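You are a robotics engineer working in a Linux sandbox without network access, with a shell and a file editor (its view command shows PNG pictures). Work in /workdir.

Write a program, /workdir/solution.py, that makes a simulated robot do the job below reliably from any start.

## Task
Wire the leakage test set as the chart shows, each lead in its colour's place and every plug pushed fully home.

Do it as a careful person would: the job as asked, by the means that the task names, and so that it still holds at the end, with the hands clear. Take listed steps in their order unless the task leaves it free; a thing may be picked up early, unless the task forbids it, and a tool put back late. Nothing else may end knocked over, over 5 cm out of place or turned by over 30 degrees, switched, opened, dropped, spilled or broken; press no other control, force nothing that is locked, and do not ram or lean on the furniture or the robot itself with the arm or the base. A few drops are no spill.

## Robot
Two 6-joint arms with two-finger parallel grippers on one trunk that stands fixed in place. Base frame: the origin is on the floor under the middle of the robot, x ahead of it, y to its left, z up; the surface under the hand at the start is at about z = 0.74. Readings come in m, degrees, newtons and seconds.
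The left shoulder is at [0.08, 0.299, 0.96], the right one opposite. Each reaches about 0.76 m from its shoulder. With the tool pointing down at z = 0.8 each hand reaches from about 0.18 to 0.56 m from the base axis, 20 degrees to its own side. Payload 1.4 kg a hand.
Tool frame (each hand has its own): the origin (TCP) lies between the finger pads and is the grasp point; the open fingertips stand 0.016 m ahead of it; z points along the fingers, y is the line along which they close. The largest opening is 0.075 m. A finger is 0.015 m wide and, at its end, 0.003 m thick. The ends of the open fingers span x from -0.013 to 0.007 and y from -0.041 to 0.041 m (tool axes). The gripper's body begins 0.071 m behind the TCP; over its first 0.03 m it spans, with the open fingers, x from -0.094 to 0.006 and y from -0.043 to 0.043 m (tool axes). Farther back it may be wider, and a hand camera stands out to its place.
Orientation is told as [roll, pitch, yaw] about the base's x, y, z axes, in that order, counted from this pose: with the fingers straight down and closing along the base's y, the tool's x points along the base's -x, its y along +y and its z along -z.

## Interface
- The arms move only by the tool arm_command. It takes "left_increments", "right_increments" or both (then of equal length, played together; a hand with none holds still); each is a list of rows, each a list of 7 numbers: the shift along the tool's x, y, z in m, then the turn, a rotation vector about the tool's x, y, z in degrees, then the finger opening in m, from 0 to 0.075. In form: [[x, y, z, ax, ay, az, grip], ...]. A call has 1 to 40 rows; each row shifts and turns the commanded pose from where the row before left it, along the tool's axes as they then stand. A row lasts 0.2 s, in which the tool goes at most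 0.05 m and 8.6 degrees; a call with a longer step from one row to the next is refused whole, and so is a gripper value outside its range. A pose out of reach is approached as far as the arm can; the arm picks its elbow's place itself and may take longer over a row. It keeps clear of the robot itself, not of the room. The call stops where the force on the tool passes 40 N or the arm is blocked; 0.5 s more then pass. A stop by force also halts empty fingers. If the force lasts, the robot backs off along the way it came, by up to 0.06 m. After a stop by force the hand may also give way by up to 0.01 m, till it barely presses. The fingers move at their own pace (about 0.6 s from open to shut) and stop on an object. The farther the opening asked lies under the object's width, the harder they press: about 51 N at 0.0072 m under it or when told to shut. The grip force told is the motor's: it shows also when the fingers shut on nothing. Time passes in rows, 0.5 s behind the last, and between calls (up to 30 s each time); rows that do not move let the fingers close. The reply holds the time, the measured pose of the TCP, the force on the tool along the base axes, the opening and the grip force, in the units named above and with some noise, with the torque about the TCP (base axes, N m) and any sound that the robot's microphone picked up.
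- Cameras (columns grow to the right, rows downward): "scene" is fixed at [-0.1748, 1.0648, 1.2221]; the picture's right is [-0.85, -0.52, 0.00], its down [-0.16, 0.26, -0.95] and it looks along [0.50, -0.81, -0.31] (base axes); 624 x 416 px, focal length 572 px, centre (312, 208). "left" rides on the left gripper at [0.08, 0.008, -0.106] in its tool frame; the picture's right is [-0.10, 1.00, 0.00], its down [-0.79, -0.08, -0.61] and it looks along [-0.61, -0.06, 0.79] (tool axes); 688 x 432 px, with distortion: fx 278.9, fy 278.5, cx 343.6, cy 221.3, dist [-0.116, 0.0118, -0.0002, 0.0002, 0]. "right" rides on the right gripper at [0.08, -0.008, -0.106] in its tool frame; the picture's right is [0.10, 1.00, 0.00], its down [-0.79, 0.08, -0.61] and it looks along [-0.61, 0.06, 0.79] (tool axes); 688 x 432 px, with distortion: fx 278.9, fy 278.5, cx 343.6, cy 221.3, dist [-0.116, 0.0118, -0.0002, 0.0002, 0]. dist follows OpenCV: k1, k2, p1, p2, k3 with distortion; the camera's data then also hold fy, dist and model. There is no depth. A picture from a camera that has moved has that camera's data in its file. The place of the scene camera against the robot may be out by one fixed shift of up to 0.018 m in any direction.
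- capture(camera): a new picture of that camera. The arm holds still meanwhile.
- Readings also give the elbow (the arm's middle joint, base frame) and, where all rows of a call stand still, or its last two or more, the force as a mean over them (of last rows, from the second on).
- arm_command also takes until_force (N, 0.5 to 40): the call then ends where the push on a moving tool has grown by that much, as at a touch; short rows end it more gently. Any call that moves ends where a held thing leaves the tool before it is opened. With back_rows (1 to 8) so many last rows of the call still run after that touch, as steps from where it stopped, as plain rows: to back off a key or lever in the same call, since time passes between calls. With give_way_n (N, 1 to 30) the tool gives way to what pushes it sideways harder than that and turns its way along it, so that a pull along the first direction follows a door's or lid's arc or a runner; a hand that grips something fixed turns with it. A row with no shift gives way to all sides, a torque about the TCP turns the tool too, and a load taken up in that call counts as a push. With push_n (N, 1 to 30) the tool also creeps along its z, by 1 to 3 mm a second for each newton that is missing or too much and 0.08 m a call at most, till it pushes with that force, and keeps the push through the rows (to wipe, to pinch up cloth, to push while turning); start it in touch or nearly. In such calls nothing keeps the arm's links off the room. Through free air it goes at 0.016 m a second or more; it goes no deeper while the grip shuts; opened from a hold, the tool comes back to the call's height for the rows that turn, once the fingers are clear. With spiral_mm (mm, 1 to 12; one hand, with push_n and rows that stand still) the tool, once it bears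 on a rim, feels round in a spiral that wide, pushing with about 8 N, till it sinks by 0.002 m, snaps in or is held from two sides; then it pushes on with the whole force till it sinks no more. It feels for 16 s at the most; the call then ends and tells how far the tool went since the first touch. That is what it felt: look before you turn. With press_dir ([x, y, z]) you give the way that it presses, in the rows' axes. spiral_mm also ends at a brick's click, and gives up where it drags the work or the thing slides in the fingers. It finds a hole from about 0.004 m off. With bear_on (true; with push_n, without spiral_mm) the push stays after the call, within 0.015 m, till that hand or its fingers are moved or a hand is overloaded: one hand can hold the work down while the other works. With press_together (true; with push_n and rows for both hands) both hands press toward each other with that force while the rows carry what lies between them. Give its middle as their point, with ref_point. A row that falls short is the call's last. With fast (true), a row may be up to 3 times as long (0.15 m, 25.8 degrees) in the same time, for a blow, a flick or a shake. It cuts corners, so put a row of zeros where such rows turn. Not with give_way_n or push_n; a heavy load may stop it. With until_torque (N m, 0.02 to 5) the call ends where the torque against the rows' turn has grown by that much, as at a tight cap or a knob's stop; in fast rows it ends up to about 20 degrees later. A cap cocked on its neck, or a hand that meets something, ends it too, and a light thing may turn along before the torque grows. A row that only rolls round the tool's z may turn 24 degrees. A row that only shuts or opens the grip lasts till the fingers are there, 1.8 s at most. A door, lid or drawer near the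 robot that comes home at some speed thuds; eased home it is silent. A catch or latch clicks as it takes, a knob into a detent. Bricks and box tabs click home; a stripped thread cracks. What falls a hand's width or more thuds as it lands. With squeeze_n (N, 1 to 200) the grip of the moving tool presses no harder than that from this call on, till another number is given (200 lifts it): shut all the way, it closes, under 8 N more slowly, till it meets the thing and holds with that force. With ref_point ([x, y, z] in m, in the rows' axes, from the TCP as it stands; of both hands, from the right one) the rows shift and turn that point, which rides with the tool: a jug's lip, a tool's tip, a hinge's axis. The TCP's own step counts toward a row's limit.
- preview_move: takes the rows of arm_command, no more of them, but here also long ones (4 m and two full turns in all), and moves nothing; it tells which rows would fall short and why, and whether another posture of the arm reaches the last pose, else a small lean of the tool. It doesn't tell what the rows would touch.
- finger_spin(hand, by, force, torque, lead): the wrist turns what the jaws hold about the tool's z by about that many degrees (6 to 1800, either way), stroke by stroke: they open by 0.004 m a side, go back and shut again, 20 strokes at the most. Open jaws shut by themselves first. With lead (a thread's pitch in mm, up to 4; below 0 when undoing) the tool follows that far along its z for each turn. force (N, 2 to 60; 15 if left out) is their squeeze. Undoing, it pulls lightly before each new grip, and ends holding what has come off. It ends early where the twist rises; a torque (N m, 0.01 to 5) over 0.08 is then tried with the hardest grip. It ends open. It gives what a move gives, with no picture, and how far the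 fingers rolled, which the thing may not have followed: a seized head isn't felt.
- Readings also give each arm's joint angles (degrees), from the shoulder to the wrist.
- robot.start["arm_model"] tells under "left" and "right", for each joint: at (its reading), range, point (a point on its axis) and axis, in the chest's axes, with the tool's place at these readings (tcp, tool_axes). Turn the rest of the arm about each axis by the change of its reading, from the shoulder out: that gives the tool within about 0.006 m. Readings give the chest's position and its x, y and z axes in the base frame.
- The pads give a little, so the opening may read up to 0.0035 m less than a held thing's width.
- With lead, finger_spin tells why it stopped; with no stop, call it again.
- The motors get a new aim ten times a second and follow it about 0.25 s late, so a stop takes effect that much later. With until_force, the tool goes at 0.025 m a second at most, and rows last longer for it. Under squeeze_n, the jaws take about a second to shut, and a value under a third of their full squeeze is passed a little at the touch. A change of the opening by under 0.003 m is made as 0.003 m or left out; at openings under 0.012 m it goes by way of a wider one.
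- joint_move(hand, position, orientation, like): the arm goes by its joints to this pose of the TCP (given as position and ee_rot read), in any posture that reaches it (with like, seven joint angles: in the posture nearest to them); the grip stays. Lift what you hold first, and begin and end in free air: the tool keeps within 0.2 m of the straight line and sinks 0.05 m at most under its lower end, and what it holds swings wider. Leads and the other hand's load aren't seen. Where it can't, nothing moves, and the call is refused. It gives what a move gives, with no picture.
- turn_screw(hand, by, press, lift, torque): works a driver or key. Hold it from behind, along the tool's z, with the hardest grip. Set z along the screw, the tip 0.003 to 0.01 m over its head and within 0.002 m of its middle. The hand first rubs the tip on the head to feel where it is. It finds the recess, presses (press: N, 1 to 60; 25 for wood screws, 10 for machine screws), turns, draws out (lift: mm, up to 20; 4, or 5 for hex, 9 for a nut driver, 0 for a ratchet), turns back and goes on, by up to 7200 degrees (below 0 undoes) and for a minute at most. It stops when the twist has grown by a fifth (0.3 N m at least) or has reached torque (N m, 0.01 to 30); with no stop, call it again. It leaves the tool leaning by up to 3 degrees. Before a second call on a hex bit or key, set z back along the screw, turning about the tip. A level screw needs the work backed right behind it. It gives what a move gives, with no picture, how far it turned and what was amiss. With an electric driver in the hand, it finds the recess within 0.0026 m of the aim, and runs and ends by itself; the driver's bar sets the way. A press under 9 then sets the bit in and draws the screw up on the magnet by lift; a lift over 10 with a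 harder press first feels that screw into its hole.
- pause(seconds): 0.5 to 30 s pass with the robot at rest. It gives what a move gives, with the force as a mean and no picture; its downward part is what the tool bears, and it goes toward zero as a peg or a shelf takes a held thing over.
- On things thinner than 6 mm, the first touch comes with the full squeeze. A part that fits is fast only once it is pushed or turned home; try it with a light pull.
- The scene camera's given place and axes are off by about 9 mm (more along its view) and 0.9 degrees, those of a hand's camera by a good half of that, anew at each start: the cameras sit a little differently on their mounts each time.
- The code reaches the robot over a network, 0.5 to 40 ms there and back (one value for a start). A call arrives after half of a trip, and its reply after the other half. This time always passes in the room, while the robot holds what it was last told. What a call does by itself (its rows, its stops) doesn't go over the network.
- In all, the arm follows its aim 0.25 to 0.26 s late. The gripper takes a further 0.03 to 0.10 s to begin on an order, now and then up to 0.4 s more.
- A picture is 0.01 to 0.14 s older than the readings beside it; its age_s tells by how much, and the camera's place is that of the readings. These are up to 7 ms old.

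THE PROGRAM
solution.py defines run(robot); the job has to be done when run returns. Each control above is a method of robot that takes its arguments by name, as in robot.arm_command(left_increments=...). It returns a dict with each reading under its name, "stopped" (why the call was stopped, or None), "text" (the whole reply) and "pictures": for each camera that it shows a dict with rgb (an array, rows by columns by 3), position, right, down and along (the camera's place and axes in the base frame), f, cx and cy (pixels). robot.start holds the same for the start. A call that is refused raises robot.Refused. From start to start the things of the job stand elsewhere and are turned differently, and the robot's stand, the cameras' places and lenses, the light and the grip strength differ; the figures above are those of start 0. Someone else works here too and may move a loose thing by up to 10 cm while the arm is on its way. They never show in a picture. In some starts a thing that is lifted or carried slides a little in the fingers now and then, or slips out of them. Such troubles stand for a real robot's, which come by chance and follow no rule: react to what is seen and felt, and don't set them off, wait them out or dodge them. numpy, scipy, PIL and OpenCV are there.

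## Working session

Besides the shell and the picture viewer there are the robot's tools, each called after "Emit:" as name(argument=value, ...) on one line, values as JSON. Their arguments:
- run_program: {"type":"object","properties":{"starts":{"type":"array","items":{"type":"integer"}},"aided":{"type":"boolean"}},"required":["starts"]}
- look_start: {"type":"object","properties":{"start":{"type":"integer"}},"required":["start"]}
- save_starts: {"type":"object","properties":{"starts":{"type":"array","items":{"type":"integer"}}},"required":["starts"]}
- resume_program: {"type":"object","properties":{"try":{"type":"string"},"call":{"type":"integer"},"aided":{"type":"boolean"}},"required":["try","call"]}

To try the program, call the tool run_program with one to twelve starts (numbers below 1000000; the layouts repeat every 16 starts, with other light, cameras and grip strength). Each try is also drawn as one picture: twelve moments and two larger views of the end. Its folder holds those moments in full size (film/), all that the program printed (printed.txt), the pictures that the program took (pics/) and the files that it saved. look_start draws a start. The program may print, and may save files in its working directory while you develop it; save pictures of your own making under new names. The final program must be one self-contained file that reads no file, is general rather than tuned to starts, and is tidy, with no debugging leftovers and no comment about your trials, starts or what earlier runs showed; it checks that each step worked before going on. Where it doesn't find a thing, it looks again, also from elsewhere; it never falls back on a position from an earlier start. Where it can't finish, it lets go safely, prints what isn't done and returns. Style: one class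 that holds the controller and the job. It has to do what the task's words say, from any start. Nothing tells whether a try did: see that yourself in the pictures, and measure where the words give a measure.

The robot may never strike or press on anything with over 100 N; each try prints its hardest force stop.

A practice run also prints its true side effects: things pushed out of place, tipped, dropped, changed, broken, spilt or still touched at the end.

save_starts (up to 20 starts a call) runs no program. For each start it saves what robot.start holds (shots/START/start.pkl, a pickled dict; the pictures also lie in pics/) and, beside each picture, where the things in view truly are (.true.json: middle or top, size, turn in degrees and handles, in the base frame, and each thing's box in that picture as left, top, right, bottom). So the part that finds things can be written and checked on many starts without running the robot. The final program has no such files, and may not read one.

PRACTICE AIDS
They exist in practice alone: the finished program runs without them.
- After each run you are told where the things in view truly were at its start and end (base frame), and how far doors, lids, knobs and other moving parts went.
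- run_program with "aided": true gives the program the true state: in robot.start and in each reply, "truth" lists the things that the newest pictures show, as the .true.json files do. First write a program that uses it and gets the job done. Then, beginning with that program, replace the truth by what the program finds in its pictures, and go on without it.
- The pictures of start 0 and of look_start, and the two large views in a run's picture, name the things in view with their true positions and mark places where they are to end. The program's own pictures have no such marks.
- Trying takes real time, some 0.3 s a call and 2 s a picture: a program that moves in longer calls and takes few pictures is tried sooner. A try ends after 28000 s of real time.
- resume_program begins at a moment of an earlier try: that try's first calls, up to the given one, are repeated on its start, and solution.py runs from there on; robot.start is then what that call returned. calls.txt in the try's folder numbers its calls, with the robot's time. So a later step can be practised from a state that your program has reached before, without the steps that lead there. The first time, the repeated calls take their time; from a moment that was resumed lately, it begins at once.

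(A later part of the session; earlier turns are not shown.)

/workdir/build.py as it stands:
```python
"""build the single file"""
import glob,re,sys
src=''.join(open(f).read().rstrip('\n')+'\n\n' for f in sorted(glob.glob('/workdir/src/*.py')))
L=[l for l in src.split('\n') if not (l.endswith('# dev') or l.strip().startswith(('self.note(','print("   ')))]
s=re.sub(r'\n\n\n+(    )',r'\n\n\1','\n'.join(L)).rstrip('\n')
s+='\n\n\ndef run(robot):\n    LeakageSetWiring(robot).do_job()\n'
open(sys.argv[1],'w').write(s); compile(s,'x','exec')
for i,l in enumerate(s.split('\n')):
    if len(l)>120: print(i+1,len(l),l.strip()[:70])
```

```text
start 127: the program ran to its end; ended at 1039 s after 669 calls; force stops 0; side effects: none; picture: runs/028_start127/film.png
truly, at the start (base frame, m): blue test lead middle [0.287, 0.076, 0.743]; blue banana plug middle [0.391, 0.136, 0.747], turned -71.0 degrees; blue banana plug middle [0.406, 0.092, 0.747], turned -71.0 degrees; black test lead middle [0.376, 0.112, 0.744]; black banana plug middle [0.496, 0.129, 0.747], turned -96.0 degrees; black banana plug middle [0.491, 0.083, 0.747], turned -96.0 degrees; green test lead middle [0.354, 0.003, 0.743]; green banana plug middle [0.471, 0.032, 0.747], turned -87.0 degrees; green banana plug middle [0.473, -0.014, 0.747], turned -87.0 degrees; red test lead middle [0.357, -0.092, 0.743]; red banana plug middle [0.475, -0.114, 0.747], turned -112.0 degrees; red banana plug middle [0.458, -0.156, 0.747], turned -112.0 degrees; yellow test lead middle [0.338, -0.267, 0.743]; yellow banana plug middle [0.458, -0.264, 0.747], turned -100.0 degrees; yellow banana plug middle [0.451, -0.31, 0.747], turned -100.0 degrees; green pointer knob middle [0.36, -0.36, 0.749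], turned -75.0 degrees
truly, at the end (base frame, m): blue test lead middle [0.439, -0.187, 0.774]; blue banana plug middle [0.532, -0.278, 0.78], turned -90.0 degrees; blue banana plug middle [0.532, -0.102, 0.78], turned -90.0 degrees; black test lead middle [0.424, 0.035, 0.758]; black banana plug middle [0.532, 0.133, 0.78], turned -90.0 degrees; black banana plug middle [0.532, -0.062, 0.78], turned -90.0 degrees; green test lead middle [0.421, -0.189, 0.763]; green banana plug middle [0.532, -0.142, 0.78], turned -145.0 degrees; green banana plug middle [0.532, -0.198, 0.78], turned -90.0 degrees; red test lead middle [0.417, 0.067, 0.76]; red banana plug middle [0.532, 0.093, 0.78], turned -90.0 degrees; red banana plug middle [0.532, 0.033, 0.78], turned -90.0 degrees; yellow test lead middle [0.43, -0.125, 0.759]; yellow banana plug middle [0.532, -0.007, 0.78], turned -90.0 degrees; yellow banana plug middle [0.532, -0.238, 0.78], turned -90.0 degrees; yellow switch deck middle [0.357, -0.419, 0.767], turned -110.0 degrees
                                                                                                                                                                                                                                                                                                                                                                                                                                                                                                                                                                                                                                                                                                                                                                                                                                                                                                                                                                                                                                                                                                                                                                                                                                                                                                                                                                                                  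                                                                                                                                                                                                                                                                                                                                                                                                                                                                                                                                                                                                                                                                                                                                                                                                                                                                                                                                                                                                                                                                                                                                                                                        faulty []

start 130: the program ran to its end; ended at 1228 s after 785 calls; force stops 0; side effects: none; picture: runs/028_start130/film.png
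truly, at the start (base frame, m): blue test lead middle [0.301, 0.216, 0.744]; blue banana plug middle [0.392, 0.296, 0.747], turned -58.0 degrees; blue banana plug middle [0.415, 0.256, 0.747], turned -58.0 degrees; black test lead middle [0.325, 0.231, 0.743]; black banana plug middle [0.439, 0.194, 0.747], turned -119.0 degrees; black banana plug middle [0.417, 0.153, 0.747], turned -120.0 degrees; green test lead middle [0.295, 0.106, 0.743]; green banana plug middle [0.415, 0.095, 0.747], turned -107.0 degrees; green banana plug middle [0.402, 0.051, 0.747], turned -107.0 degrees; red test lead middle [0.298, -0.024, 0.743]; red banana plug middle [0.417, -0.009, 0.747], turned -94.0 degrees; red banana plug middle [0.414, -0.055, 0.747], turned -94.0 degrees; yellow test lead middle [0.29, -0.142, 0.743]; yellow banana plug middle [0.395, -0.097, 0.747], turned -68.0 degrees; yellow banana plug middle [0.412, -0.14, 0.747], turned -68.0 degrees; dial panel middle [0.33, -0.438, 0.768], turned -90.0 degrees
truly, at the end (base frame, m): blue test lead middle [0.405, -0.026, 0.795]; blue banana plug middle [0.482, 0.048, 0.78], turned -90.0 degrees; blue banana plug middle [0.482, -0.128, 0.78], turned 93.0 degrees; black test lead middle [0.385, 0.158, 0.775]; black banana plug middle [0.482, 0.283, 0.78], turned -89.0 degrees; black banana plug middle [0.482, 0.088, 0.78], turned -90.0 degrees; green test lead middle [0.368, -0.013, 0.755]; green banana plug middle [0.482, 0.008, 0.78], turned -90.0 degrees; green banana plug middle [0.483, -0.048, 0.78], turned -90.0 degrees; red test lead middle [0.366, 0.193, 0.785]; red banana plug middle [0.482, 0.243, 0.78], turned -90.0 degrees; red banana plug middle [0.482, 0.183, 0.78], turned -90.0 degrees; yellow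 test lead middle [0.381, 0.031, 0.774]; yellow banana plug middle [0.482, 0.143, 0.78], turned -90.0 degrees; yellow banana plug middle [0.482, -0.088, 0.78], turned -90.0 degrees; dial panel middle [0.33, -0.438, 0.768], turned -90.0 degrees
                                                                                                                                                                                                                                                                                                                                                                                                                                                                                                                                                                                                                                                                                                                                                                                                                                                                                                                                                                                                                                                                                                                                                                                                                                                                                                                                                                                                                                                                                                                                                                                                                                                                                                                                                                                                                                                                                                                                                                                                                                                                                                                                                                                                                                            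                                                                                                                                                                                                                                                                                                                                              faulty []
```

```bash
cd /workdir && ls && export OMP_NUM_THREADS=1 && python3 sm.py 028 | head -150
```

```text
__pycache__
a1.py
a2.py
a3.py
a4.py
a5.py
a6.py
a7.py
an.py
ba.pkl
build.py
chk.py
dev.py
devlib.py
e1.py
e2.py
e3.py
e4.py
e5.py
e6.py
e7.py
ed.py
ev.pkl
ev.py
final.py
final_new.py
full.py
hv.py
ih.pkl
ih.py
ihF.pkl
ihG.pkl
ihH.pkl
init.pkl
k1.py
k2.py
last.py
lay.py
lay2.py
lg.sh
mkih.py
mkih2.py
mont.py
off.py
part.py
pics
pn.py
pp.py
pred.pkl
pred0.pkl
pv.py
runs
sh.py
shots
sm.py
solution.py
src
src_014
src_015
src_018
src_020
src_021
src_023
src_028
start0
t1.py
t10.py
t11.py
t12.py
t13.py
t14.py
t15.py
t16.py
t17.py
t18.py
t19.py
t2.py
t20.py
t21.py
t22.py
t23.py
t24.py
t25.py
t26.py
t27.py
t28.py
t29.py
t3.py
t30.py
t31.py
t32.py
t4.py
t5.py
t6.py
t7.py
t8.py
t9.py
top.py
v
== 028_start112
blue None l t0/28 VIA n58 p26 h18 q0.99 laid[-183.5 200. 7. ]
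green None l t0/28 VIA n77 p31 h3 q0.92 laid[-142.7 20. 7. ]
black 0 l t0/28 n95 p36 h-6 q0.70 |2 1 -1 F18/10 d19.9
black 4 l t0/28 n135 p46 h-55 q0.80 |1 0 -0 F18/10 d19.0
blue None l t0/28 VIA n180 p59 h-3 q0.76 laid[-182.7 200. 7. ]
red 1 l t0/28 n202 p64 h-35 q0.91 |1 1 -0 F16/7 d17.4
red 2 l t0/28 n237 p73 h-75 q1.00 |0 0 1 F16/7 d17.6
green 7 l t0/28 n281 p87 h-13 q0.99 |1 1 -1 F16/7 d20.5
green 6 l t0/28 n316 p96 h66 q0.89 |-0 1 -0 F18/8 d19.7 OUT4:0.60/0.4
yellow 3 l t0/28 n368 p111 h-9 q0.92 |1 1 0 F18/10 d18.6
yellow 8 l t0/28 n412 p121 h-71 q1.00 |-1 1 1 F16/7 d19.7 OUT4:0.65/0.1
blue 5 l t0/28 n460 p134 h3 q0.66 HID0.00/0.54/0.99 laid[-138.1 200.2 9.4]
blue 5 l t0/14/CABLE VIA n485 p142 h6 q0.70 497 {'heard': 'pop'} laid[-190.9 200. 7. ]
blue 5 l t0/28 n508 p146 h4 q0.84 |1 1 -0 F16/7 d18.9
blue 9 l t0/28 VIA n547 p157 h62 q1.00 ERR[0.8, 3.4, -1.5] tilt79 laid[-120.9 -200. 7. ]
blue 9 r t0/28 n580 p167 h-58 q0.96 ERR[-1.1, 1.2, 3.0] tilt87 GAP18 laid[-127.6 -197.6 13.7]
blue 9 l t0/28/CABLE VIA n605 p174 h-59 q0.97 tilt87 GAP1
blue 9 r t0/28 n629 p180 h-60 q1.00 tilt87 GAP18 laid[-128.4 -199. 12.3] OUT9:0.00/12.0 657 {'heard': 'pop'} |1 0 1 F18/10 d19.4
blue 9 l t0/28/CABLE VIA n694 p195 h-77 q0.95 tilt80 GAP0
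blue 9 r t30/28 n715 p199 h-81 q0.77 tilt79 SL3.7/-0.90 SL3.5/-0.93 SL4.0/-0.75 |-6 -0 3 F18/11 d13.5 OUT4:0.58/-1.3 OUT0:0.34/-1.7 OUT0:0.34/-1.2 OUT0:0.33/-1.9 OUT0:0.33/-1.0 OUT0:0.29/-1.3
black 0 l t0/28 n777 p216 h14 q0.70 |2 0 -0 F18/10 d19.9 OUT4:0.57/-1.2
['black', 'red', 'green', 'yellow', 'blue']
real 2550 115 242
faulty []
== 028_start113
blue None l t0/28 VIA n58 p26 h-12 q1.00 laid[-120. 200. 7.]
green None l t0/28 VIA n78 p31 h4 q1.00 laid[-120. 10. 7.]
black 0 l t0/28 n98 p36 h8 q0.75 |1 0 0 F18/8 d18.1
black 4 l t0/28 n135 p45 h-7 q0.78 |0 1 0 F18/8 d18.8
red 1 l t0/28 n189 p60 h23 q1.00 |0 0 -0 F18/8 d17.8
red 2 l t0/28 n228 p69 h-65 q1.00 |1 1 0 F18/10 d18.4
green 7 l t0/28 n278 p84 h3 q1.00 |0 1 -0 F18/8 d19.4
green 6 l t0/28 n318 p93 h58 q1.00 |0 0 -0 F16/7 d19.1
yellow 3 l t0/28 n367 p108 h-32 q0.98 |0 0 0 F16/7 d17.8
yellow 8 l t0/28 n404 p117 h-67 q1.00 |1 1 -0 F18/10 d20.5 SHORT432
blue 5 l t0/28 n452 p130 h-5 q1.00 SL3.5/-0.01 HID0.00/0.39/0.19 laid[-121.2 196.8 9.2]
blue 5 l t0/28/CABLE VIA n484 p138 h-1 q1.00 GAP0
blue 5 l t0/28 n503 p142 h8 q1.00 |1 1 -0 F18/10 d19.8
blue 9 l t0/28 VIA n546 p153 h39 q0.78 ERR[-2.3, -2.3, 4.0] tilt80 STOP558(nged by as much as was asked) laid[-120. -200. 7.]
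blue 9 r t0/28 n570 p159 h-61 q1.00 |-1 0 1 F12/5 d0.2 NOSNAP |2 0 -0 F18/10 d19.3 OUT4:0.68/-0.5
['black', 'red', 'green', 'yellow', 'blue']
real 2002 89 248
faulty []
== 028_start117
green None l t0/14 VIA n60 p27 h-17 q1.00 laid[-136.9 20. 7. ]
black 4 l t0/28 n78 p32 h-34 q0.71 |0 1 0 F16/7 d18.6
black 0 l t0/28 n115 p41 h17 q0.68 |-1 1 0 F18/10 d16.9
red 1 l t0/28 n167 p55 h-21 q0.99 |0 0 -0 F18/9 d17.6
red 2 l t0/28 n203 p64 h-66 q1.00 |1 1 0 F18/9 d17.6
green 7 l t0/28 n252 p79 h-17 q0.99 |-0 0 -0 F18/8 d19.3
green 6 r t0/28 n295 p88 h57 q1.00 |1 -0 -1 F18/8 d20.6 SHORT332
yellow 3 l t0/28 n351 p103 h1 q0.90 |0 0 0 F18/10 d18.5
yellow 8 l t0/28 n392 p112 h-61 q1.00 |-1 0 1 F16/7 d19.1
blue 5 l t0/28 n436 p125 h-25 q0.92 |2 0 -1 F18/8 d20.5
blue 9 l t0/28 n474 p134 h44 q0.65 ERR[-1.8, -0.9, 3.6] |-2 1 1 F18/11 d17.6
['black', 'red', 'green', 'yellow', 'blue']
real 1772 76 227
faulty []
== 028_start120
blue None l t0/28 VIA n62 p27 h28 q1.00 laid[-119.9 200. 7. ]
green None l t0/28 VIA n81 p32 h2 q1.00 laid[-89.9 -10. 7. ]
green None l t0/28 VIA n100 p37 h3 q1.00 laid[-159.9 30. 7. ]
black 0 l t0/28 n119 p42 h8 q0.91 |2 0 -1 F18/10 d19.6
black 4 l t0/28 n157 p52 h-41 q0.82 |1 1 -1 F18/10 d19.2
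red 1 l t0/28 n205 p65 h16 q1.00 |1 1 0 F18/10 d18.6
red 2 l t0/28 n245 p74 h-55 q1.00 |0 1 -0 F16/7 d18.4
yellow None r t0/28 VIA n290 p88 h16 q1.00 laid[-68.8 -160. 7. ]
green 7 r t0/28 n310 p93 h-1 q1.00 |1 0 -0 F16/7 d18.6
green 6 r t0/28 n349 p103 h73 q1.00 |-2 0 2 F18/8 d17.4 OUT1:0.70/-0.4
yellow 3 r t0/28 VIA n411 p120 h7 q1.00 laid[-128.8 -10. 7. ]
yellow 3 l t0/28 n435 p126 h17 q1.00 |-1 0 0 F16/7 d17.9
yellow 8 r t15/28 n471 p135 h-56 q1.00 |-0 -0 -0 F16/7 d17.6 OUT4:0.70/-0.9
blue 5 l t0/28 n515 p148 h12 q1.00 |2 1 -1 F18/8 d21.2
blue 9 l t0/28 VIA n555 p159 h68 q1.00 tilt84 SHORT566 SHORT567 laid[-118.8 -210. 7. ] SHORT574
blue 9 r t0/28 n583 p165 h-61 q0.99 |0 -0 1 F16/7 d17.6
['black', 'red', 'green', 'yellow', 'blue']
real 1988 92 260
faulty []
== 028_start121
blue None l t0/28 VIA n66 p29 h-3 q1.00 laid[-115.7 210. 7. ]
green None l t0/28 VIA n85 p34 h24 q1.00 laid[-105.7 0. 7. ]
black 4 l t0/28 n105 p39 h-20 q0.95 |1 1 0 F18/8 d18.6
black 0 l t0/28 n140 p48 h20 q0.82 |2 1 -0 F16/7 d19.3
red 1 l t0/28 n185 p61 h3 q1.00 |1 1 -0 F18/8 d17.5
red 2 l t0/28 n228 p71 h-61 q1.00 |0 1 0 F18/8 d17.8
green 7 r t0/28 n275 p85 h21 q1.00 |-0 0 -0 F16/7 d18.6
green 6 r t0/28 n310 p94 h48 q1.00 |0 -0 -0 F18/8 d18.8
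yellow 3 l t-30/28 n361 p109 h0 q1.00 |-5 1 2 F18/8 d13.1
yellow 8 r t0/28 n402 p119 h-66 q1.00 |1 -0 -0 F16/7 d17.6
blue 5 l t0/28 n446 p132 h-1 q1.00 |-1 1 0 F16/7 d17.8
blue 9 l t0/28 VIA n483 p143 h40 q1.00 laid[-115.5 -200. 7. ] SHORT501
blue 9 r t0/28 n510 p149 h-57 q1.00 tilt85 |-1 0 1 F16/7 d16.8
['black', 'red', 'green', 'yellow', 'blue']
real 1888 86 248
faulty []
== 028_start122
blue None l t0/28 VIA n66 p29 h-10 q0.92 laid[-77.1 230. 7. ]
blue None l t0/28 VIA n84 p34 h-10 q1.00 laid[-117.1 200. 7. ]
green None l t0/28 VIA n103 p39 h-7 q1.00 laid[-107.1 0. 7. ]
black 4 l t0/28 n122 p44 h1 q0.81 |1 1 -1 F16/7 d20.0
black 0 l t0/28 n158 p53 h4 q0.69 |0 1 -0 F18/9 d18.3
red 1 l t0/28 n206 p66 h12 q1.00 |-0 0 1 F16/7 d17.6
red 2 r t0/28 n242 p75 h-51 q1.00 |0 0 0 F18/8 d20.2
green 7 r t0/28 n290 p89 h-7 q1.00 |1 0 -0 F18/8 d19.1
green 6 r t0/28 n328 p98 h45 q1.00 |1 0 -0 F16/7 d19.0
yellow 3 r t0/28 n379 p113 h-11 q1.00 |0 0 -0 F16/7 d20.0
yellow 8 r t0/28 n413 p122 h-67 q1.00 tilt87 |0 0 -0 F16/7 d18.3 OUT4:0.67/-1.8
blue 5 l t0/28 n456 p135 h0 q0.98 ERR[-1.1, 0.6, 3.1] |-2 1 2 F16/7 d18.4
blue 9 l t0/28 VIA n497 p147 h42 q0.77 ERR[-1.4, -1.9, 3.9] tilt80 SHORT507 SHORT508 STOP511(nged by as much as was asked) laid[-127.1 -190. 7. ] SHORT515
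blue 9 r t0/28 n524 p153 h-64 q1.00 tilt87 |1 0 0 F16/7 d18.5
['black', 'red', 'green', 'yellow', 'blue']
real 1835 86 228
faulty []
== 028_start123
blue None l t0/28 VIA n66 p29 h-18 q1.00 laid[-119.2 210. 7. ]
green None l t0/28 VIA n85 p34 h18 q1.00 laid[-139.2 20. 7. ]
black 0 l t0/28 n104 p39 h14 q0.85 |1 1 -0 F18/10 d18.2
black 4 l t0/28 n142 p49 h-11 q0.80 |1 1 -0 F16/7 d19.7
red 1 l t0/28 n185 p62 h12 q1.00 |0 1 -0 F18/10 d18.7
red 2 r t0/28 n226 p71 h-61 q1.00 |0 1 -0 F18/8 d20.9
green 7 r t0/28 n284 p86 h17 q1.00 |-0 -0 0 F16/7 d17.9
green 6 r t0/28 n319 p95 h29 q0.99 |-0 0 2 F12/5 d1.8 NOSNAP |-0 0 1 F18/10 d18.4
yellow 3 r t0/28 n399 p115 h-1 q1.00 |0 -0 0 F18/8 d20.1
yellow 8 r t0/28 n437 p124 h-64 q1.00 |-1 0 1 F16/7 d16.8 OUT4:0.64/-0.8
blue 5 l t0/28 n479 p137 h-5 q1.00 |-2 1 1 F16/7 d19.5
blue 9 l t15/14 VIA n519 p148 h33 q0.99 ERR[3.1, 0.4, -1.7] tilt84 SL-4.0/-0.63 laid[-167.7 -150. 7. ] SHORT538
blue 9 r t15/28 n547 p154 h-65 q0.97 |0 1 1 F12/5 d0.6 NOSNAP |-0 -0 0 F12/5 d0.9 NOSNAP |0 0 1 F12/5 d1.4 NOSNAP |0 0 1 F12/5 d0.9 NOSNAP |-0 0 1 F12/5 d0.7 NOSNAP |-0 1 1 F12/5 d1.3 NOSNAP laid[-117.7 -210. 7. ]
blue 9 r t0/28 n652 p176 h-47 q0.99 tilt87 |-1 0 2 F12/5 d0.1 NOSNAP SL-2.5/-0.68 SL-2.3/-0.55 SL-2.3/-0.53 |2 1 -1 F19/14 d19.9
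['black', 'red', 'green', 'yellow', 'blue']
real 2135 92 227
faulty []
== 028_start124
green None l t0/28 VIA n60 p27 h27 q0.72 laid[-119.1 10. 7. ]
black 0 l t0/28 n80 p32 h-8 q0.72 |-0 1 -0 F18/10 d18.1
black 4 l t0/28 n118 p41 h-14 q0.76 |0 1 0 F18/10 d18.4
red 1 l t0/28 n168 p54 h2 q0.73 |1 1 -0 F18/8 d18.4
red 2 l t0/28 n206 p64 h-70 q0.89 |1 1 0 F18/8 d18.2
green 7 l t0/28 n257 p79 h27 q0.92 |-0 1 -0 F18/8 d20.5
green 6 r t0/28 n301 p88 h57 q1.00 |0 -0 -0 F16/7 d20.0
yellow 3 l t0/28 n359 p103 h-6 q1.00 |0 1 0 F16/7 d18.3
yellow 8 r t0/28 n398 p112 h-60 q1.00 |0 0 -0 F16/7 d18.9
blue 5 l t0/28 n440 p125 h1 q0.89 |1 1 -0 F18/10 d19.3
blue 9 l t0/28 VIA n483 p136 h56 q0.75 tilt86 laid[-117.3 -200. 7. ]
blue 9 r t0/28 n508 p142 h-61 q0.99 tilt82 |2 -0 -0 F18/10 d20.4
['black', 'red', 'green', 'yellow', 'blue']
real 1812 77 227
faulty []
== 028_start125
green None l t0/28 VIA n66 p29 h0 q1.00 laid[-134.4 20. 7. ]
```

```bash
cd /workdir && python3 build.py final_new.py; python3 chk.py final_new.py; wc -l final_new.py; sed -n 1,420p final_new.py
```

```text
missing attrs [] unused methods ['do_job']
unused globals ['run']
long lines 0 total 1591
1591 final_new.py
"""Wire the leakage test set as its chart shows.

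All work is planned in the bench frame: its origin lies on the bench top under the middle of the
instruments' fronts, x points into the instruments, y to the left along them and z up.  Each hand's
camera finds this frame from the sockets and panels, which also calibrates the arm's readings.
A plug's frame lies in the middle of its body, with x along the pin.  A hand's frame lies between
the lowest corners of its fingertips, with the tool's axes.  Poses are 4 x 4 matrices.
"""
import itertools
from types import SimpleNamespace

import cv2
import numpy as np
from scipy.spatial.transform import Rotation

HANDS = ("left", "right")
SIDE = {"left": 1, "right": -1}
JOINTS = [0, 1, 3, 4, 5, 6]
FINGERS_DOWN = np.diag([-1.0, 1.0, -1.0])

# The test set (m): sockets from left to right, panels as (middle, half width).
SOCKET_Y = np.array([205.5, 165.5, 105.5, 65.5, 10.5, -29.5, -69.5, -125.5, -165.5, -205.5]) / 1000
SOCKET_Z, SOCKET_RADIUS = 0.040, 0.00785
PANELS = np.array([[185.5, 47.0], [85.5, 41.6], [-29.5, 62.2], [-165.5, 62.1]]) / 1000
PANEL_TOP, PANEL_SOCKETS = 0.072, ((0, 1), (2, 3), (4, 5, 6), (7, 8, 9))

# A plug (m): half its body, the rounding of its edges, its dim rim in pictures, its pin and its strain relief.
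BODY, ROUNDING, RIM = np.array([0.016, 0.007, 0.007]), 0.002, 0.0003
PIN_TIP, PIN_RADIUS = 0.033, 0.002
PIN_LENGTH = PIN_TIP - BODY[0]
RELIEF_END, RELIEF_RADII = -0.028, (0.0045, 0.0024)

# The leads' hues, as log(R/G) and log(B/G) less those of the bench top.
HUES = {"black": (0.17, -0.08), "red": (1.20, -0.18), "green": (-0.70, -0.62), "yellow": (0.30, -1.15),
        "blue": (-0.35, 0.57)}

# One half of the loop in which a plugged lead hangs, as x and the y from its middle, and the room to leave it (m).
LOOP, LOOP_ROOM = ((-0.15, 0.047), (-0.19, 0.015)), 0.02

# The chart's inks, as shares of its white.
INKS = {"black": (0.25, 0.25, 0.25), "red": (0.75, 0.25, 0.25), "green": (0.25, 0.62, 0.35),
        "blue": (0.25, 0.40, 0.80), "yellow": (0.95, 0.78, 0.28)}

# How far a plug may be from where it is expected (m, radians): on the bench, on a cable, in a socket.
LYING = (0.01, 0.01, 0.0006, 0.03, 0.03, 0.3)
PROPPED = (0.01, 0.005, 0.005, 0.4, 0.15, 0.3)
SEATED = (0.005, 0.0005, 0.0003, 0.05, 0.015, 0.03)

# The stiffness of the arms' joints (N m per radian), and the lean of the fingers on a plug (degrees).
STIFFNESS = np.array([250.0, 300.0, 200.0, 14.0, 12.0, 8.0])
LEAST_BEND = 22  # degrees that an elbow stays from being straight
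TILT = 28
FLEX = 0.00025  # m per N that the readings run ahead of a pushing hand

# The left hand's poses (x, y, z, yaw, tilt) to find the test set (base frame), then to calibrate and to read
# the chart (bench frame).  The right hand searches and calibrates in their mirror images.
SEARCH_POSES = ((0.30, 0.05, 0.98, 0, 32), (0.28, 0.15, 1.0, 0, 30), (0.28, -0.05, 1.0, 0, 30),
                (0.34, 0.1, 0.94, 0, 38), (0.26, 0.0, 0.92, 0, 30))
SURVEY_POSES = ((-0.12, 0.00, 0.17, 0, 30), (-0.10, -0.08, 0.10, 15, 30), (-0.17, -0.03, 0.13, 0, 0),
                (-0.17, 0.08, 0.09, 30, 12), (-0.09, 0.16, 0.10, -20, 30), (-0.19, 0.12, 0.08, -35, 10),
                (-0.08, 0.06, 0.08, 0, 25), (-0.20, 0.03, 0.10, 0, 30))
CHART_POSES = ((-0.04, 0.03, 0.26, 0, 58), (0.0, 0.08, 0.27, 0, 56), (-0.1, 0.0, 0.26, 0, 60),
               (-0.06, 0.12, 0.3, 0, 55))

# Where the pin is aimed, in turn, as long as it misses its hole (mm from the hole's middle).
AIMS = ((0, 0, 0), (0, 0, 0), (0, 0, 2), (0, 0, -2), (0, -1.5, 0), (0, 1.5, 0))

# The pushes on a plug, in turn: force (N), pitch and yaw (degrees).  A lead that pulls by SNAG (N) is caught.
PUSHES = [(force, 0, 0) for force in (0, 4, 7, 10, 12, 14, 16, 18)] + [
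    (force, size * pitch, size * yaw) for force, size in ((18, 2), (19, 4), (21, 2))
    for pitch, yaw in ((-1, 0), (1, 0), (0, 1), (0, -1))] + [(21, 0, 0)]
SNAG = 16
HARDEST_PUSH = 25  # N, as read
SLACK, LEAD_LENGTH = 0.28, 0.44  # m that a lead's plugs can be apart without a pull, and that it hangs down
TRUNK = (0.16, 0, 0.85)  # the upper front edge of the robot's stand
HOME = 0.0008  # m that a plug may seem to stand out; twice that once it has been pushed again

# The fingertips in the tool frame, and the corners of a finger from its tip (y outward).
FINGERTIPS = np.array([0.007, 0.0, 0.016])
FINGER = np.array([[0, 0, 0], [0, 2, 0], [-12, 0, 0], [-12, 2, 0], [0, 24, -56], [0, 26, -72], [0, 2, -72],
                   [-75, 2, -68], [-75, 26, -68]]) / 1000
GRIPPER = np.array(list(itertools.product((-0.1, 0.003), (-0.048, 0.048), (-0.1, -0.068))))
OPEN = 0.075
OUT_OF_REACH = "out of reach"


def pose(position=(0, 0, 0), turn=(0, 0, 0)):
    """The pose with this position and this rotation vector (radians)."""
    result = np.eye(4)
    result[:3, :3] = cv2.Rodrigues(np.array(turn, float))[0]
    result[:3, 3] = position
    return result


def twist(transform):
    """Position and rotation vector of a pose, as six numbers."""
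    return np.r_[transform[:3, 3], Rotation.from_matrix(transform[:3, :3]).as_rotvec()]


def inverse(transform):
    return np.linalg.inv(transform)


def apply(transform, points):
    return np.asarray(points) @ transform[:3, :3].T + transform[:3, 3]


def unit(vectors):
    return vectors / np.linalg.norm(vectors, axis=-1, keepdims=True)


def distance(first, second):
    """How far the origins of two poses are apart."""
    return np.linalg.norm(first[:3, 3] - second[:3, 3])


def heading(transform):
    """The direction of a pose's x axis on the bench (radians)."""
    return np.arctan2(transform[1, 0], transform[0, 0])


def facing(hand):
    """The direction on the bench in which a hand faces (radians)."""
    return np.arctan2(-hand[0, 1], hand[1, 1])


def hand_pose(position, yaw, tilt):
    """A hand whose fingers lean forward by tilt and which faces along yaw (degrees)."""
    result = pose(position, (0, 0, np.radians(yaw))) @ pose(turn=(0, -np.radians(tilt), 0))
    result[:3, :3] = result[:3, :3] @ FINGERS_DOWN
    return result


def lying(x, y, yaw=0.0):
    """The pose of a plug that lies flat on the bench (yaw in radians)."""
    return pose((x, y, BODY[2]), (0, 0, yaw))


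def lattice(*axes):
    """All points whose coordinates are taken from these lists."""
    return np.array(list(itertools.product(*axes)), float)


def sample(image, pixels):
    """The image's values at an array of (column, row) places."""
    flat = pixels.reshape(-1, 2).astype(np.float32)
    padded = np.r_[flat, np.zeros((1024 - len(flat) % 1024, 2), np.float32)].reshape(-1, 1024, 2)
    values = cv2.remap(image, padded, None, cv2.INTER_LINEAR, borderMode=cv2.BORDER_REPLICATE)
    return values.reshape(padded.size // 2, -1)[:len(flat)].reshape(pixels.shape[:-1] + image.shape[2:])


def ramp(values, low, high):
    return np.clip((values - low) / (high - low), 0, 1)


class LeakageSetWiring:
    """Controller and job: finds the test set, reads the chart and plugs the five leads in."""

    class Stuck(Exception):
        """A step did not work; the text tells which."""

    def __init__(self, robot):
        self.robot = robot
        self.reading = robot.start
        self.arm = robot.start["arm_model"]
        self.chest = np.array(robot.start["chest position"])
        self.grip = {hand: OPEN for hand in HANDS}
        self.mount = {hand: inverse(self.tool_reading(hand)) @ self.camera_reading(robot.start["pictures"][hand])
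                      for hand in HANDS}
        self.fingertips = {hand: inverse(self.mount[hand]) @ pose(FINGERTIPS) for hand in HANDS}
        self.errors = self.expected_errors()[0]
        self.sightings = []
        self.bench_colour = {}
        self.chart = None
        self.plugged = {}
        self.checked = set()
        self.loose = {colour: [] for colour in HUES}
        self.order = list(HUES)
        self.mistaken = []
        self.ways_tried, self.hands_failed, self.setbacks = [], [], 0
        self.working = HANDS[0]

    # ---------------------------------------------------------------- the arms and their errors

    def tool_reading(self, hand):
        result = pose(self.reading[hand + "_position"])
        angles = self.reading[hand + "_ee_rot"]
        result[:3, :3] = Rotation.from_euler("xyz", angles, degrees=True).as_matrix() @ FINGERS_DOWN
        return result

    def joint_reading(self, hand):
        return np.array(self.reading[hand + "_joint angles"])[JOINTS]

    def force(self, hand):
        return np.linalg.norm(self.reading[hand + "_ft_force"])

    def gap(self, hand):
        return self.reading[hand + "_finger_gap"]

    @staticmethod
    def camera_reading(picture):
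        result = pose(picture["position"])
        result[:3, :3] = Rotation.from_matrix(np.c_[picture["right"], picture["down"], picture["along"]]).as_matrix()
        return result

    @staticmethod
    def expected_errors():
        """Mean and spread of the unknowns: the bench's place (x, y, z, yaw), then for each arm six
        joint offsets, three compliances (per N m of gravity) and the shift and turn of its camera."""
        mean = np.r_[np.zeros(6), np.radians([0.03, 0.06, 0.45]), np.zeros(6)]
        spread = np.r_[np.radians([0.5, 0.5, 0.6, 2.5, 2.5, 2.5, 0.05, 0.08, 0.25]), [0.005] * 3, [0.01] * 3]
        return np.r_[0.5, 0.0, 0.74, 0.0, mean, mean], np.r_[0.3, 0.3, 0.01, 0.05, spread, spread]

    @staticmethod
    def turn_about(axis, point, angle):
        result = pose(turn=axis * angle)
        result[:3, 3] = point - result[:3, :3] @ point
        return result

    def posture(self, hand, joints):
        """Axes, gravity torques and tool pose of an arm at these joint angles, in the base frame."""
        model, moved, axes, points = self.arm[hand], pose(self.chest), [], []
        for index, angle in zip(JOINTS, joints):
            axes.append(moved[:3, :3] @ unit(np.array(model["axis"][index])))
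            points.append(apply(moved, model["point"][index]))
            moved = self.turn_about(axes[-1], points[-1], np.radians(angle - model["at"][index])) @ moved
        tool = pose(model["tcp"])
        tool[:3, :3] = Rotation.from_matrix(np.array(model["tool_axes"]).T).as_matrix()
        tool, axes, points = moved @ tool, np.array(axes), np.array(points)
        masses = np.array([points[2], points[3], 0.6 * points[5] + 0.4 * tool[:3, 3]])
        weights = 9.81 * np.array([[0, 0, 0], [1.5, 1, 1], [0, 1, 1], [0, 0, 1], [0, 0, 1], [0, 0, 1]])
        levers = weights @ masses - weights.sum(1)[:, None] * points
        torques = (np.cross(levers, [0, 0, -1]) * axes).sum(1)
        return SimpleNamespace(joints=joints, axes=axes, points=points, torques=torques, tool=tool)

    def corrections(self, hand, posture, errors=None):
        """The poses (before, after) that turn a camera's reading into its true pose on the bench."""
        errors = self.errors if errors is None else errors
        own = errors[4:19] if hand == "left" else errors[19:]
        angles = own[:6] + np.r_[0, own[6:9], own[8], 0] * posture.torques
        before = inverse(pose(errors[:3], (0, 0, errors[3])))
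        for axis, point, angle in zip(posture.axes, posture.points, angles):
            before = before @ self.turn_about(axis, point, angle)
        return before, pose(own[9:12], own[12:])

    def where(self, hand):
        """The hand's true pose on the bench."""
        before, after = self.corrections(hand, self.posture(hand, self.joint_reading(hand)))
        return before @ self.tool_reading(hand) @ self.mount[hand] @ after @ self.fingertips[hand]

    def aim_for(self, hand, target):
        """The tool reading that puts the hand at a pose, and the degrees that the joints have to spare."""
        limits = np.array(self.arm[hand]["range"])[JOINTS]
        limits[2, 0] = LEAST_BEND
        posture = self.posture(hand, np.array([0.0, 25.0, 100.0, 40.0, 90.0, 0.0]))
        for _ in range(25):
            before, after = self.corrections(hand, posture)
            aim = inverse(before) @ target @ inverse(self.mount[hand] @ after @ self.fingertips[hand])
            miss = np.r_[aim[:3, 3] - posture.tool[:3, 3], twist(aim @ inverse(posture.tool))[3:]]
            if np.abs(miss).max() < 2e-4:
                return aim, min((posture.joints - limits[:, 0]).min(), (limits[:, 1] - posture.joints).min())
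            jacobian = np.c_[np.cross(posture.axes, posture.tool[:3, 3] - posture.points), posture.axes].T
            step = np.degrees(np.linalg.solve(jacobian.T @ jacobian + 1e-5 * np.eye(6), jacobian.T @ miss))
            posture = self.posture(hand, posture.joints + step * min(1, 25 / np.abs(step).max()))
        return aim, -90.0

    def calibrate(self):
        """Fit the bench's place and the arms' errors to all sightings of the instruments."""
        mean, spread = self.expected_errors()
        nudges = np.diag(spread * 1e-3)

        def misses(errors, sighting):
            before, after = self.corrections(sighting.hand, sighting.posture, errors)
            return sighting.weight @ twist(before @ sighting.read @ after @ sighting.inverse)

        for _ in range(4):
            normal, gradient = np.diag(spread ** -2), (self.errors - mean) / spread ** 2
            for sighting in self.sightings:
                miss = misses(self.errors, sighting)
                jacobian = np.zeros((6, len(mean)))
                for i in np.r_[0:4, 4:19] if sighting.hand == "left" else np.r_[0:4, 19:34]:
                    jacobian[:, i] = (misses(self.errors + nudges[i], sighting) - miss) / nudges[i, i]
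                trust = 1 / max(1, np.linalg.norm(miss) / 3)
                normal += trust * jacobian.T @ jacobian
                gradient += trust * jacobian.T @ miss
            self.errors = self.errors - np.linalg.solve(normal, gradient)

    # ---------------------------------------------------------------- pictures and outlines

    def snap(self, hand):
        """A picture of this hand's camera, with the camera's pose as the readings give it."""
        lens = self.robot.capture(camera=hand)["pictures"][hand]
        view = SimpleNamespace(hand=hand, lens=lens, read=self.camera_reading(lens),
                               rgb=cv2.GaussianBlur(np.asarray(lens["rgb"], np.float32), (0, 0), 0.6),
                               posture=self.posture(hand, self.joint_reading(hand)),
                               gap=self.gap(hand), maps={})
        self.predict(view)
        return view

    def look(self, hand):
        """A picture whose camera pose is trued on the instruments, as far as they show.  Where an
        empty hand turns out to be off its place, the arm's calibration learns from that."""
        view = self.snap(hand)
        predicted, fits = view.pose, []
        for slack, aside, reaches in ((1, 0, (4, 3, 2)), (2.5, 0, (8, 5, 3, 2)),
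                                      (2.5, -0.005, (5, 3, 2)), (2.5, 0.005, (5, 3, 2))):
            view.pose = pose((0, aside, 0)) @ predicted
            count, information = self.fit_panels(view, slack * np.r_[[0.0015] * 3, [0.005] * 3], reaches)
            fits.append((count if slack == 1 else 0.8 * count - 5, information, view.pose))
        count, information, view.pose = max(fits, key=lambda fit: fit[0])
        miss = distance(self.hand_in(view), predicted @ self.fingertips[hand])
        if count > 50 and miss > 0.002 and self.grip[hand] > 0:
            self.sightings.append(self.sighting(view, information))
            self.calibrate()
        return view

    def predict(self, view):
        before, after = self.corrections(view.hand, view.posture)
        view.pose = before @ view.read @ after

    def hand_in(self, view):
        return view.pose @ self.fingertips[view.hand]

    @staticmethod
    def project(lens, points):
        """Pixels of points in the camera's frame; those outside the lens's field land far off."""
        depth = np.maximum(points[..., 2], 1e-3)
        x, y = points[..., 0] / depth, points[..., 1] / depth
        k1, k2, p1, p2, k3 = lens["dist"]
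        r2 = x * x + y * y
        inner = np.minimum(r2, 4.0)
        gain = 1 + inner * (k1 + inner * (k2 + inner * k3))
        u = lens["f"] * (x * gain + 2 * p1 * x * y + p2 * (r2 + 2 * x * x)) + lens["cx"]
        v = lens["fy"] * (y * gain + p1 * (r2 + 2 * y * y) + 2 * p2 * x * y) + lens["cy"]
        return np.clip(np.stack([u, v], -1), -5000, 5000)

    @staticmethod
    def rays(lens, pixels):
        """Unit directions of pixels in the camera's frame."""
        matrix = np.array([[lens["f"], 0, lens["cx"]], [0, lens["fy"], lens["cy"]], [0, 0, 1]])
        flat = cv2.undistortPointsIter(np.array(pixels, float).reshape(-1, 1, 2), matrix, np.array(lens["dist"], float),
                                       None, None, (cv2.TERM_CRITERIA_COUNT, 30, 0)).reshape(-1, 2)
        return unit(np.c_[flat, np.ones(len(flat))])

    def pixels(self, view, points):
        return self.project(view.lens, apply(inverse(view.pose), points))

    def cover(self, view, mask, points):
        """Mark in the mask what the hull of these points (camera frame) hides."""
        hull = cv2.convexHull(np.round(self.project(view.lens, points) * 8).astype(np.int32))
        cv2.fillConvexPoly(mask, hull, 1, shift=3)

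    def clear_mask(self, view):
        """1 where neither the gripper nor a plugged plug hides the bench or the instruments."""
        if "clear" not in view.maps:
            mask = np.zeros(view.rgb.shape[:2], np.float32)
            for side in (-1, 1):
                corners = (FINGER + [0, view.gap / 2, 0]) * [1, side, 1]
                self.cover(view, mask, apply(self.fingertips[view.hand], corners))
            self.cover(view, mask, apply(self.fingertips[view.hand], GRIPPER))
            plug = lattice((-1, 1), (-1, 1), (-1, 1)) * BODY
            for socket in self.plugged:
                self.cover(view, mask, apply(inverse(view.pose) @ self.seat(socket), plug))
            mask[[0, -1]] = mask[:, [0, -1]] = 1
            view.maps["clear"] = 1 - cv2.dilate(mask, np.ones((5, 5)))
        return view.maps["clear"]

    @staticmethod
    def find_edges(image, pixels, normals, reach):
        """Distance along each normal to the nearby place where the image falls off, and that fall."""
        steps = np.arange(-reach - 1, reach + 1.01, 0.5)
        beside = np.array([-1.0, 0.0, 1.0])[:, None, None] * (normals[:, ::-1] * [1, -1])
        places = pixels[:, None] + steps[:, None] * normals[:, None] + beside[:, :, None]
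        profile = sample(image, places).mean(0).reshape(len(pixels), len(steps), -1)
        change, steps = profile[:, :-2] - profile[:, 2:], steps[1:-1]
        fall = np.sqrt((change ** 2).mean(2)) * np.where(change.sum(2) > 0, 1, 0.3)
        peaks = (fall[:, 1:-1] >= fall[:, :-2]) & (fall[:, 1:-1] > fall[:, 2:])
        best = (peaks * fall[:, 1:-1] * np.exp(-0.5 * (steps[1:-1] / reach) ** 2)).argmax(1) + 1
        index = np.arange(len(pixels))
        before, top, after = (fall[index, best + k] for k in (-1, 0, 1))
        fraction = np.clip((before - after) / np.minimum(before - 2 * top + after, -1e-6), -1, 1)
        return steps[best] + 0.25 * fraction, top * peaks[index, best - 1]

    def outline_in(self, lens, points, normals, tangents):
        """Pixels and outward picture normals of outline points (camera frame)."""
        pixels = self.project(lens, points)
        along = self.project(lens, points + 1e-4 * tangents) - pixels
        outward = self.project(lens, points + 1e-4 * normals) - pixels
        across = unit(along[:, ::-1] * [1, -1] + 1e-9)
        return pixels, across * np.where((across * outward).sum(1) < 0, -1, 1)[:, None]

    def align(self, edges, placed, prior, spread, tolerance):
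        """Move a thing's pose until its points lie on their edges, which are given for each picture as (lens,
        the pose's parent frame in the camera's, points, pixels, normals).  Returns the pose, the pixel misses
        and the information that the edges give."""
        def misses(step):
            moved = placed @ pose(step[:3], step[3:])
            return np.concatenate([((self.project(lens, apply(frame @ moved, points)) - targets) * normals).sum(1)
                                   for lens, frame, points, targets, normals in edges])

        miss, step = misses(np.zeros(6)), np.zeros(6)
        jacobian = np.array([(misses(nudge) - miss) / 1e-5 for nudge in 1e-5 * np.eye(6)]).T
        strayed = twist(inverse(prior) @ placed)
        for scale in np.r_[np.linspace(4 * tolerance, tolerance, 8), [tolerance] * 8]:
            weighted = jacobian.T / (1 + ((miss + jacobian @ step) / scale) ** 2)
            information = weighted @ jacobian
            step = -np.linalg.solve(information + spread, weighted @ miss + spread @ strayed)
        return placed @ pose(step[:3], step[3:]), miss + jacobian @ step, information

    # ---------------------------------------------------------------- the instruments

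    @staticmethod
    def seat(socket):
        """The pose of a plug that is fully home."""
        return pose((-BODY[0], SOCKET_Y[socket], SOCKET_Z))

    def panel_outline(self):
        """Points on the rims of the free sockets and the panels, with normals that leave the grey."""
        angles = np.arange(16) * np.pi / 8
        ring = np.c_[0 * angles, np.cos(angles), np.sin(angles)]
```

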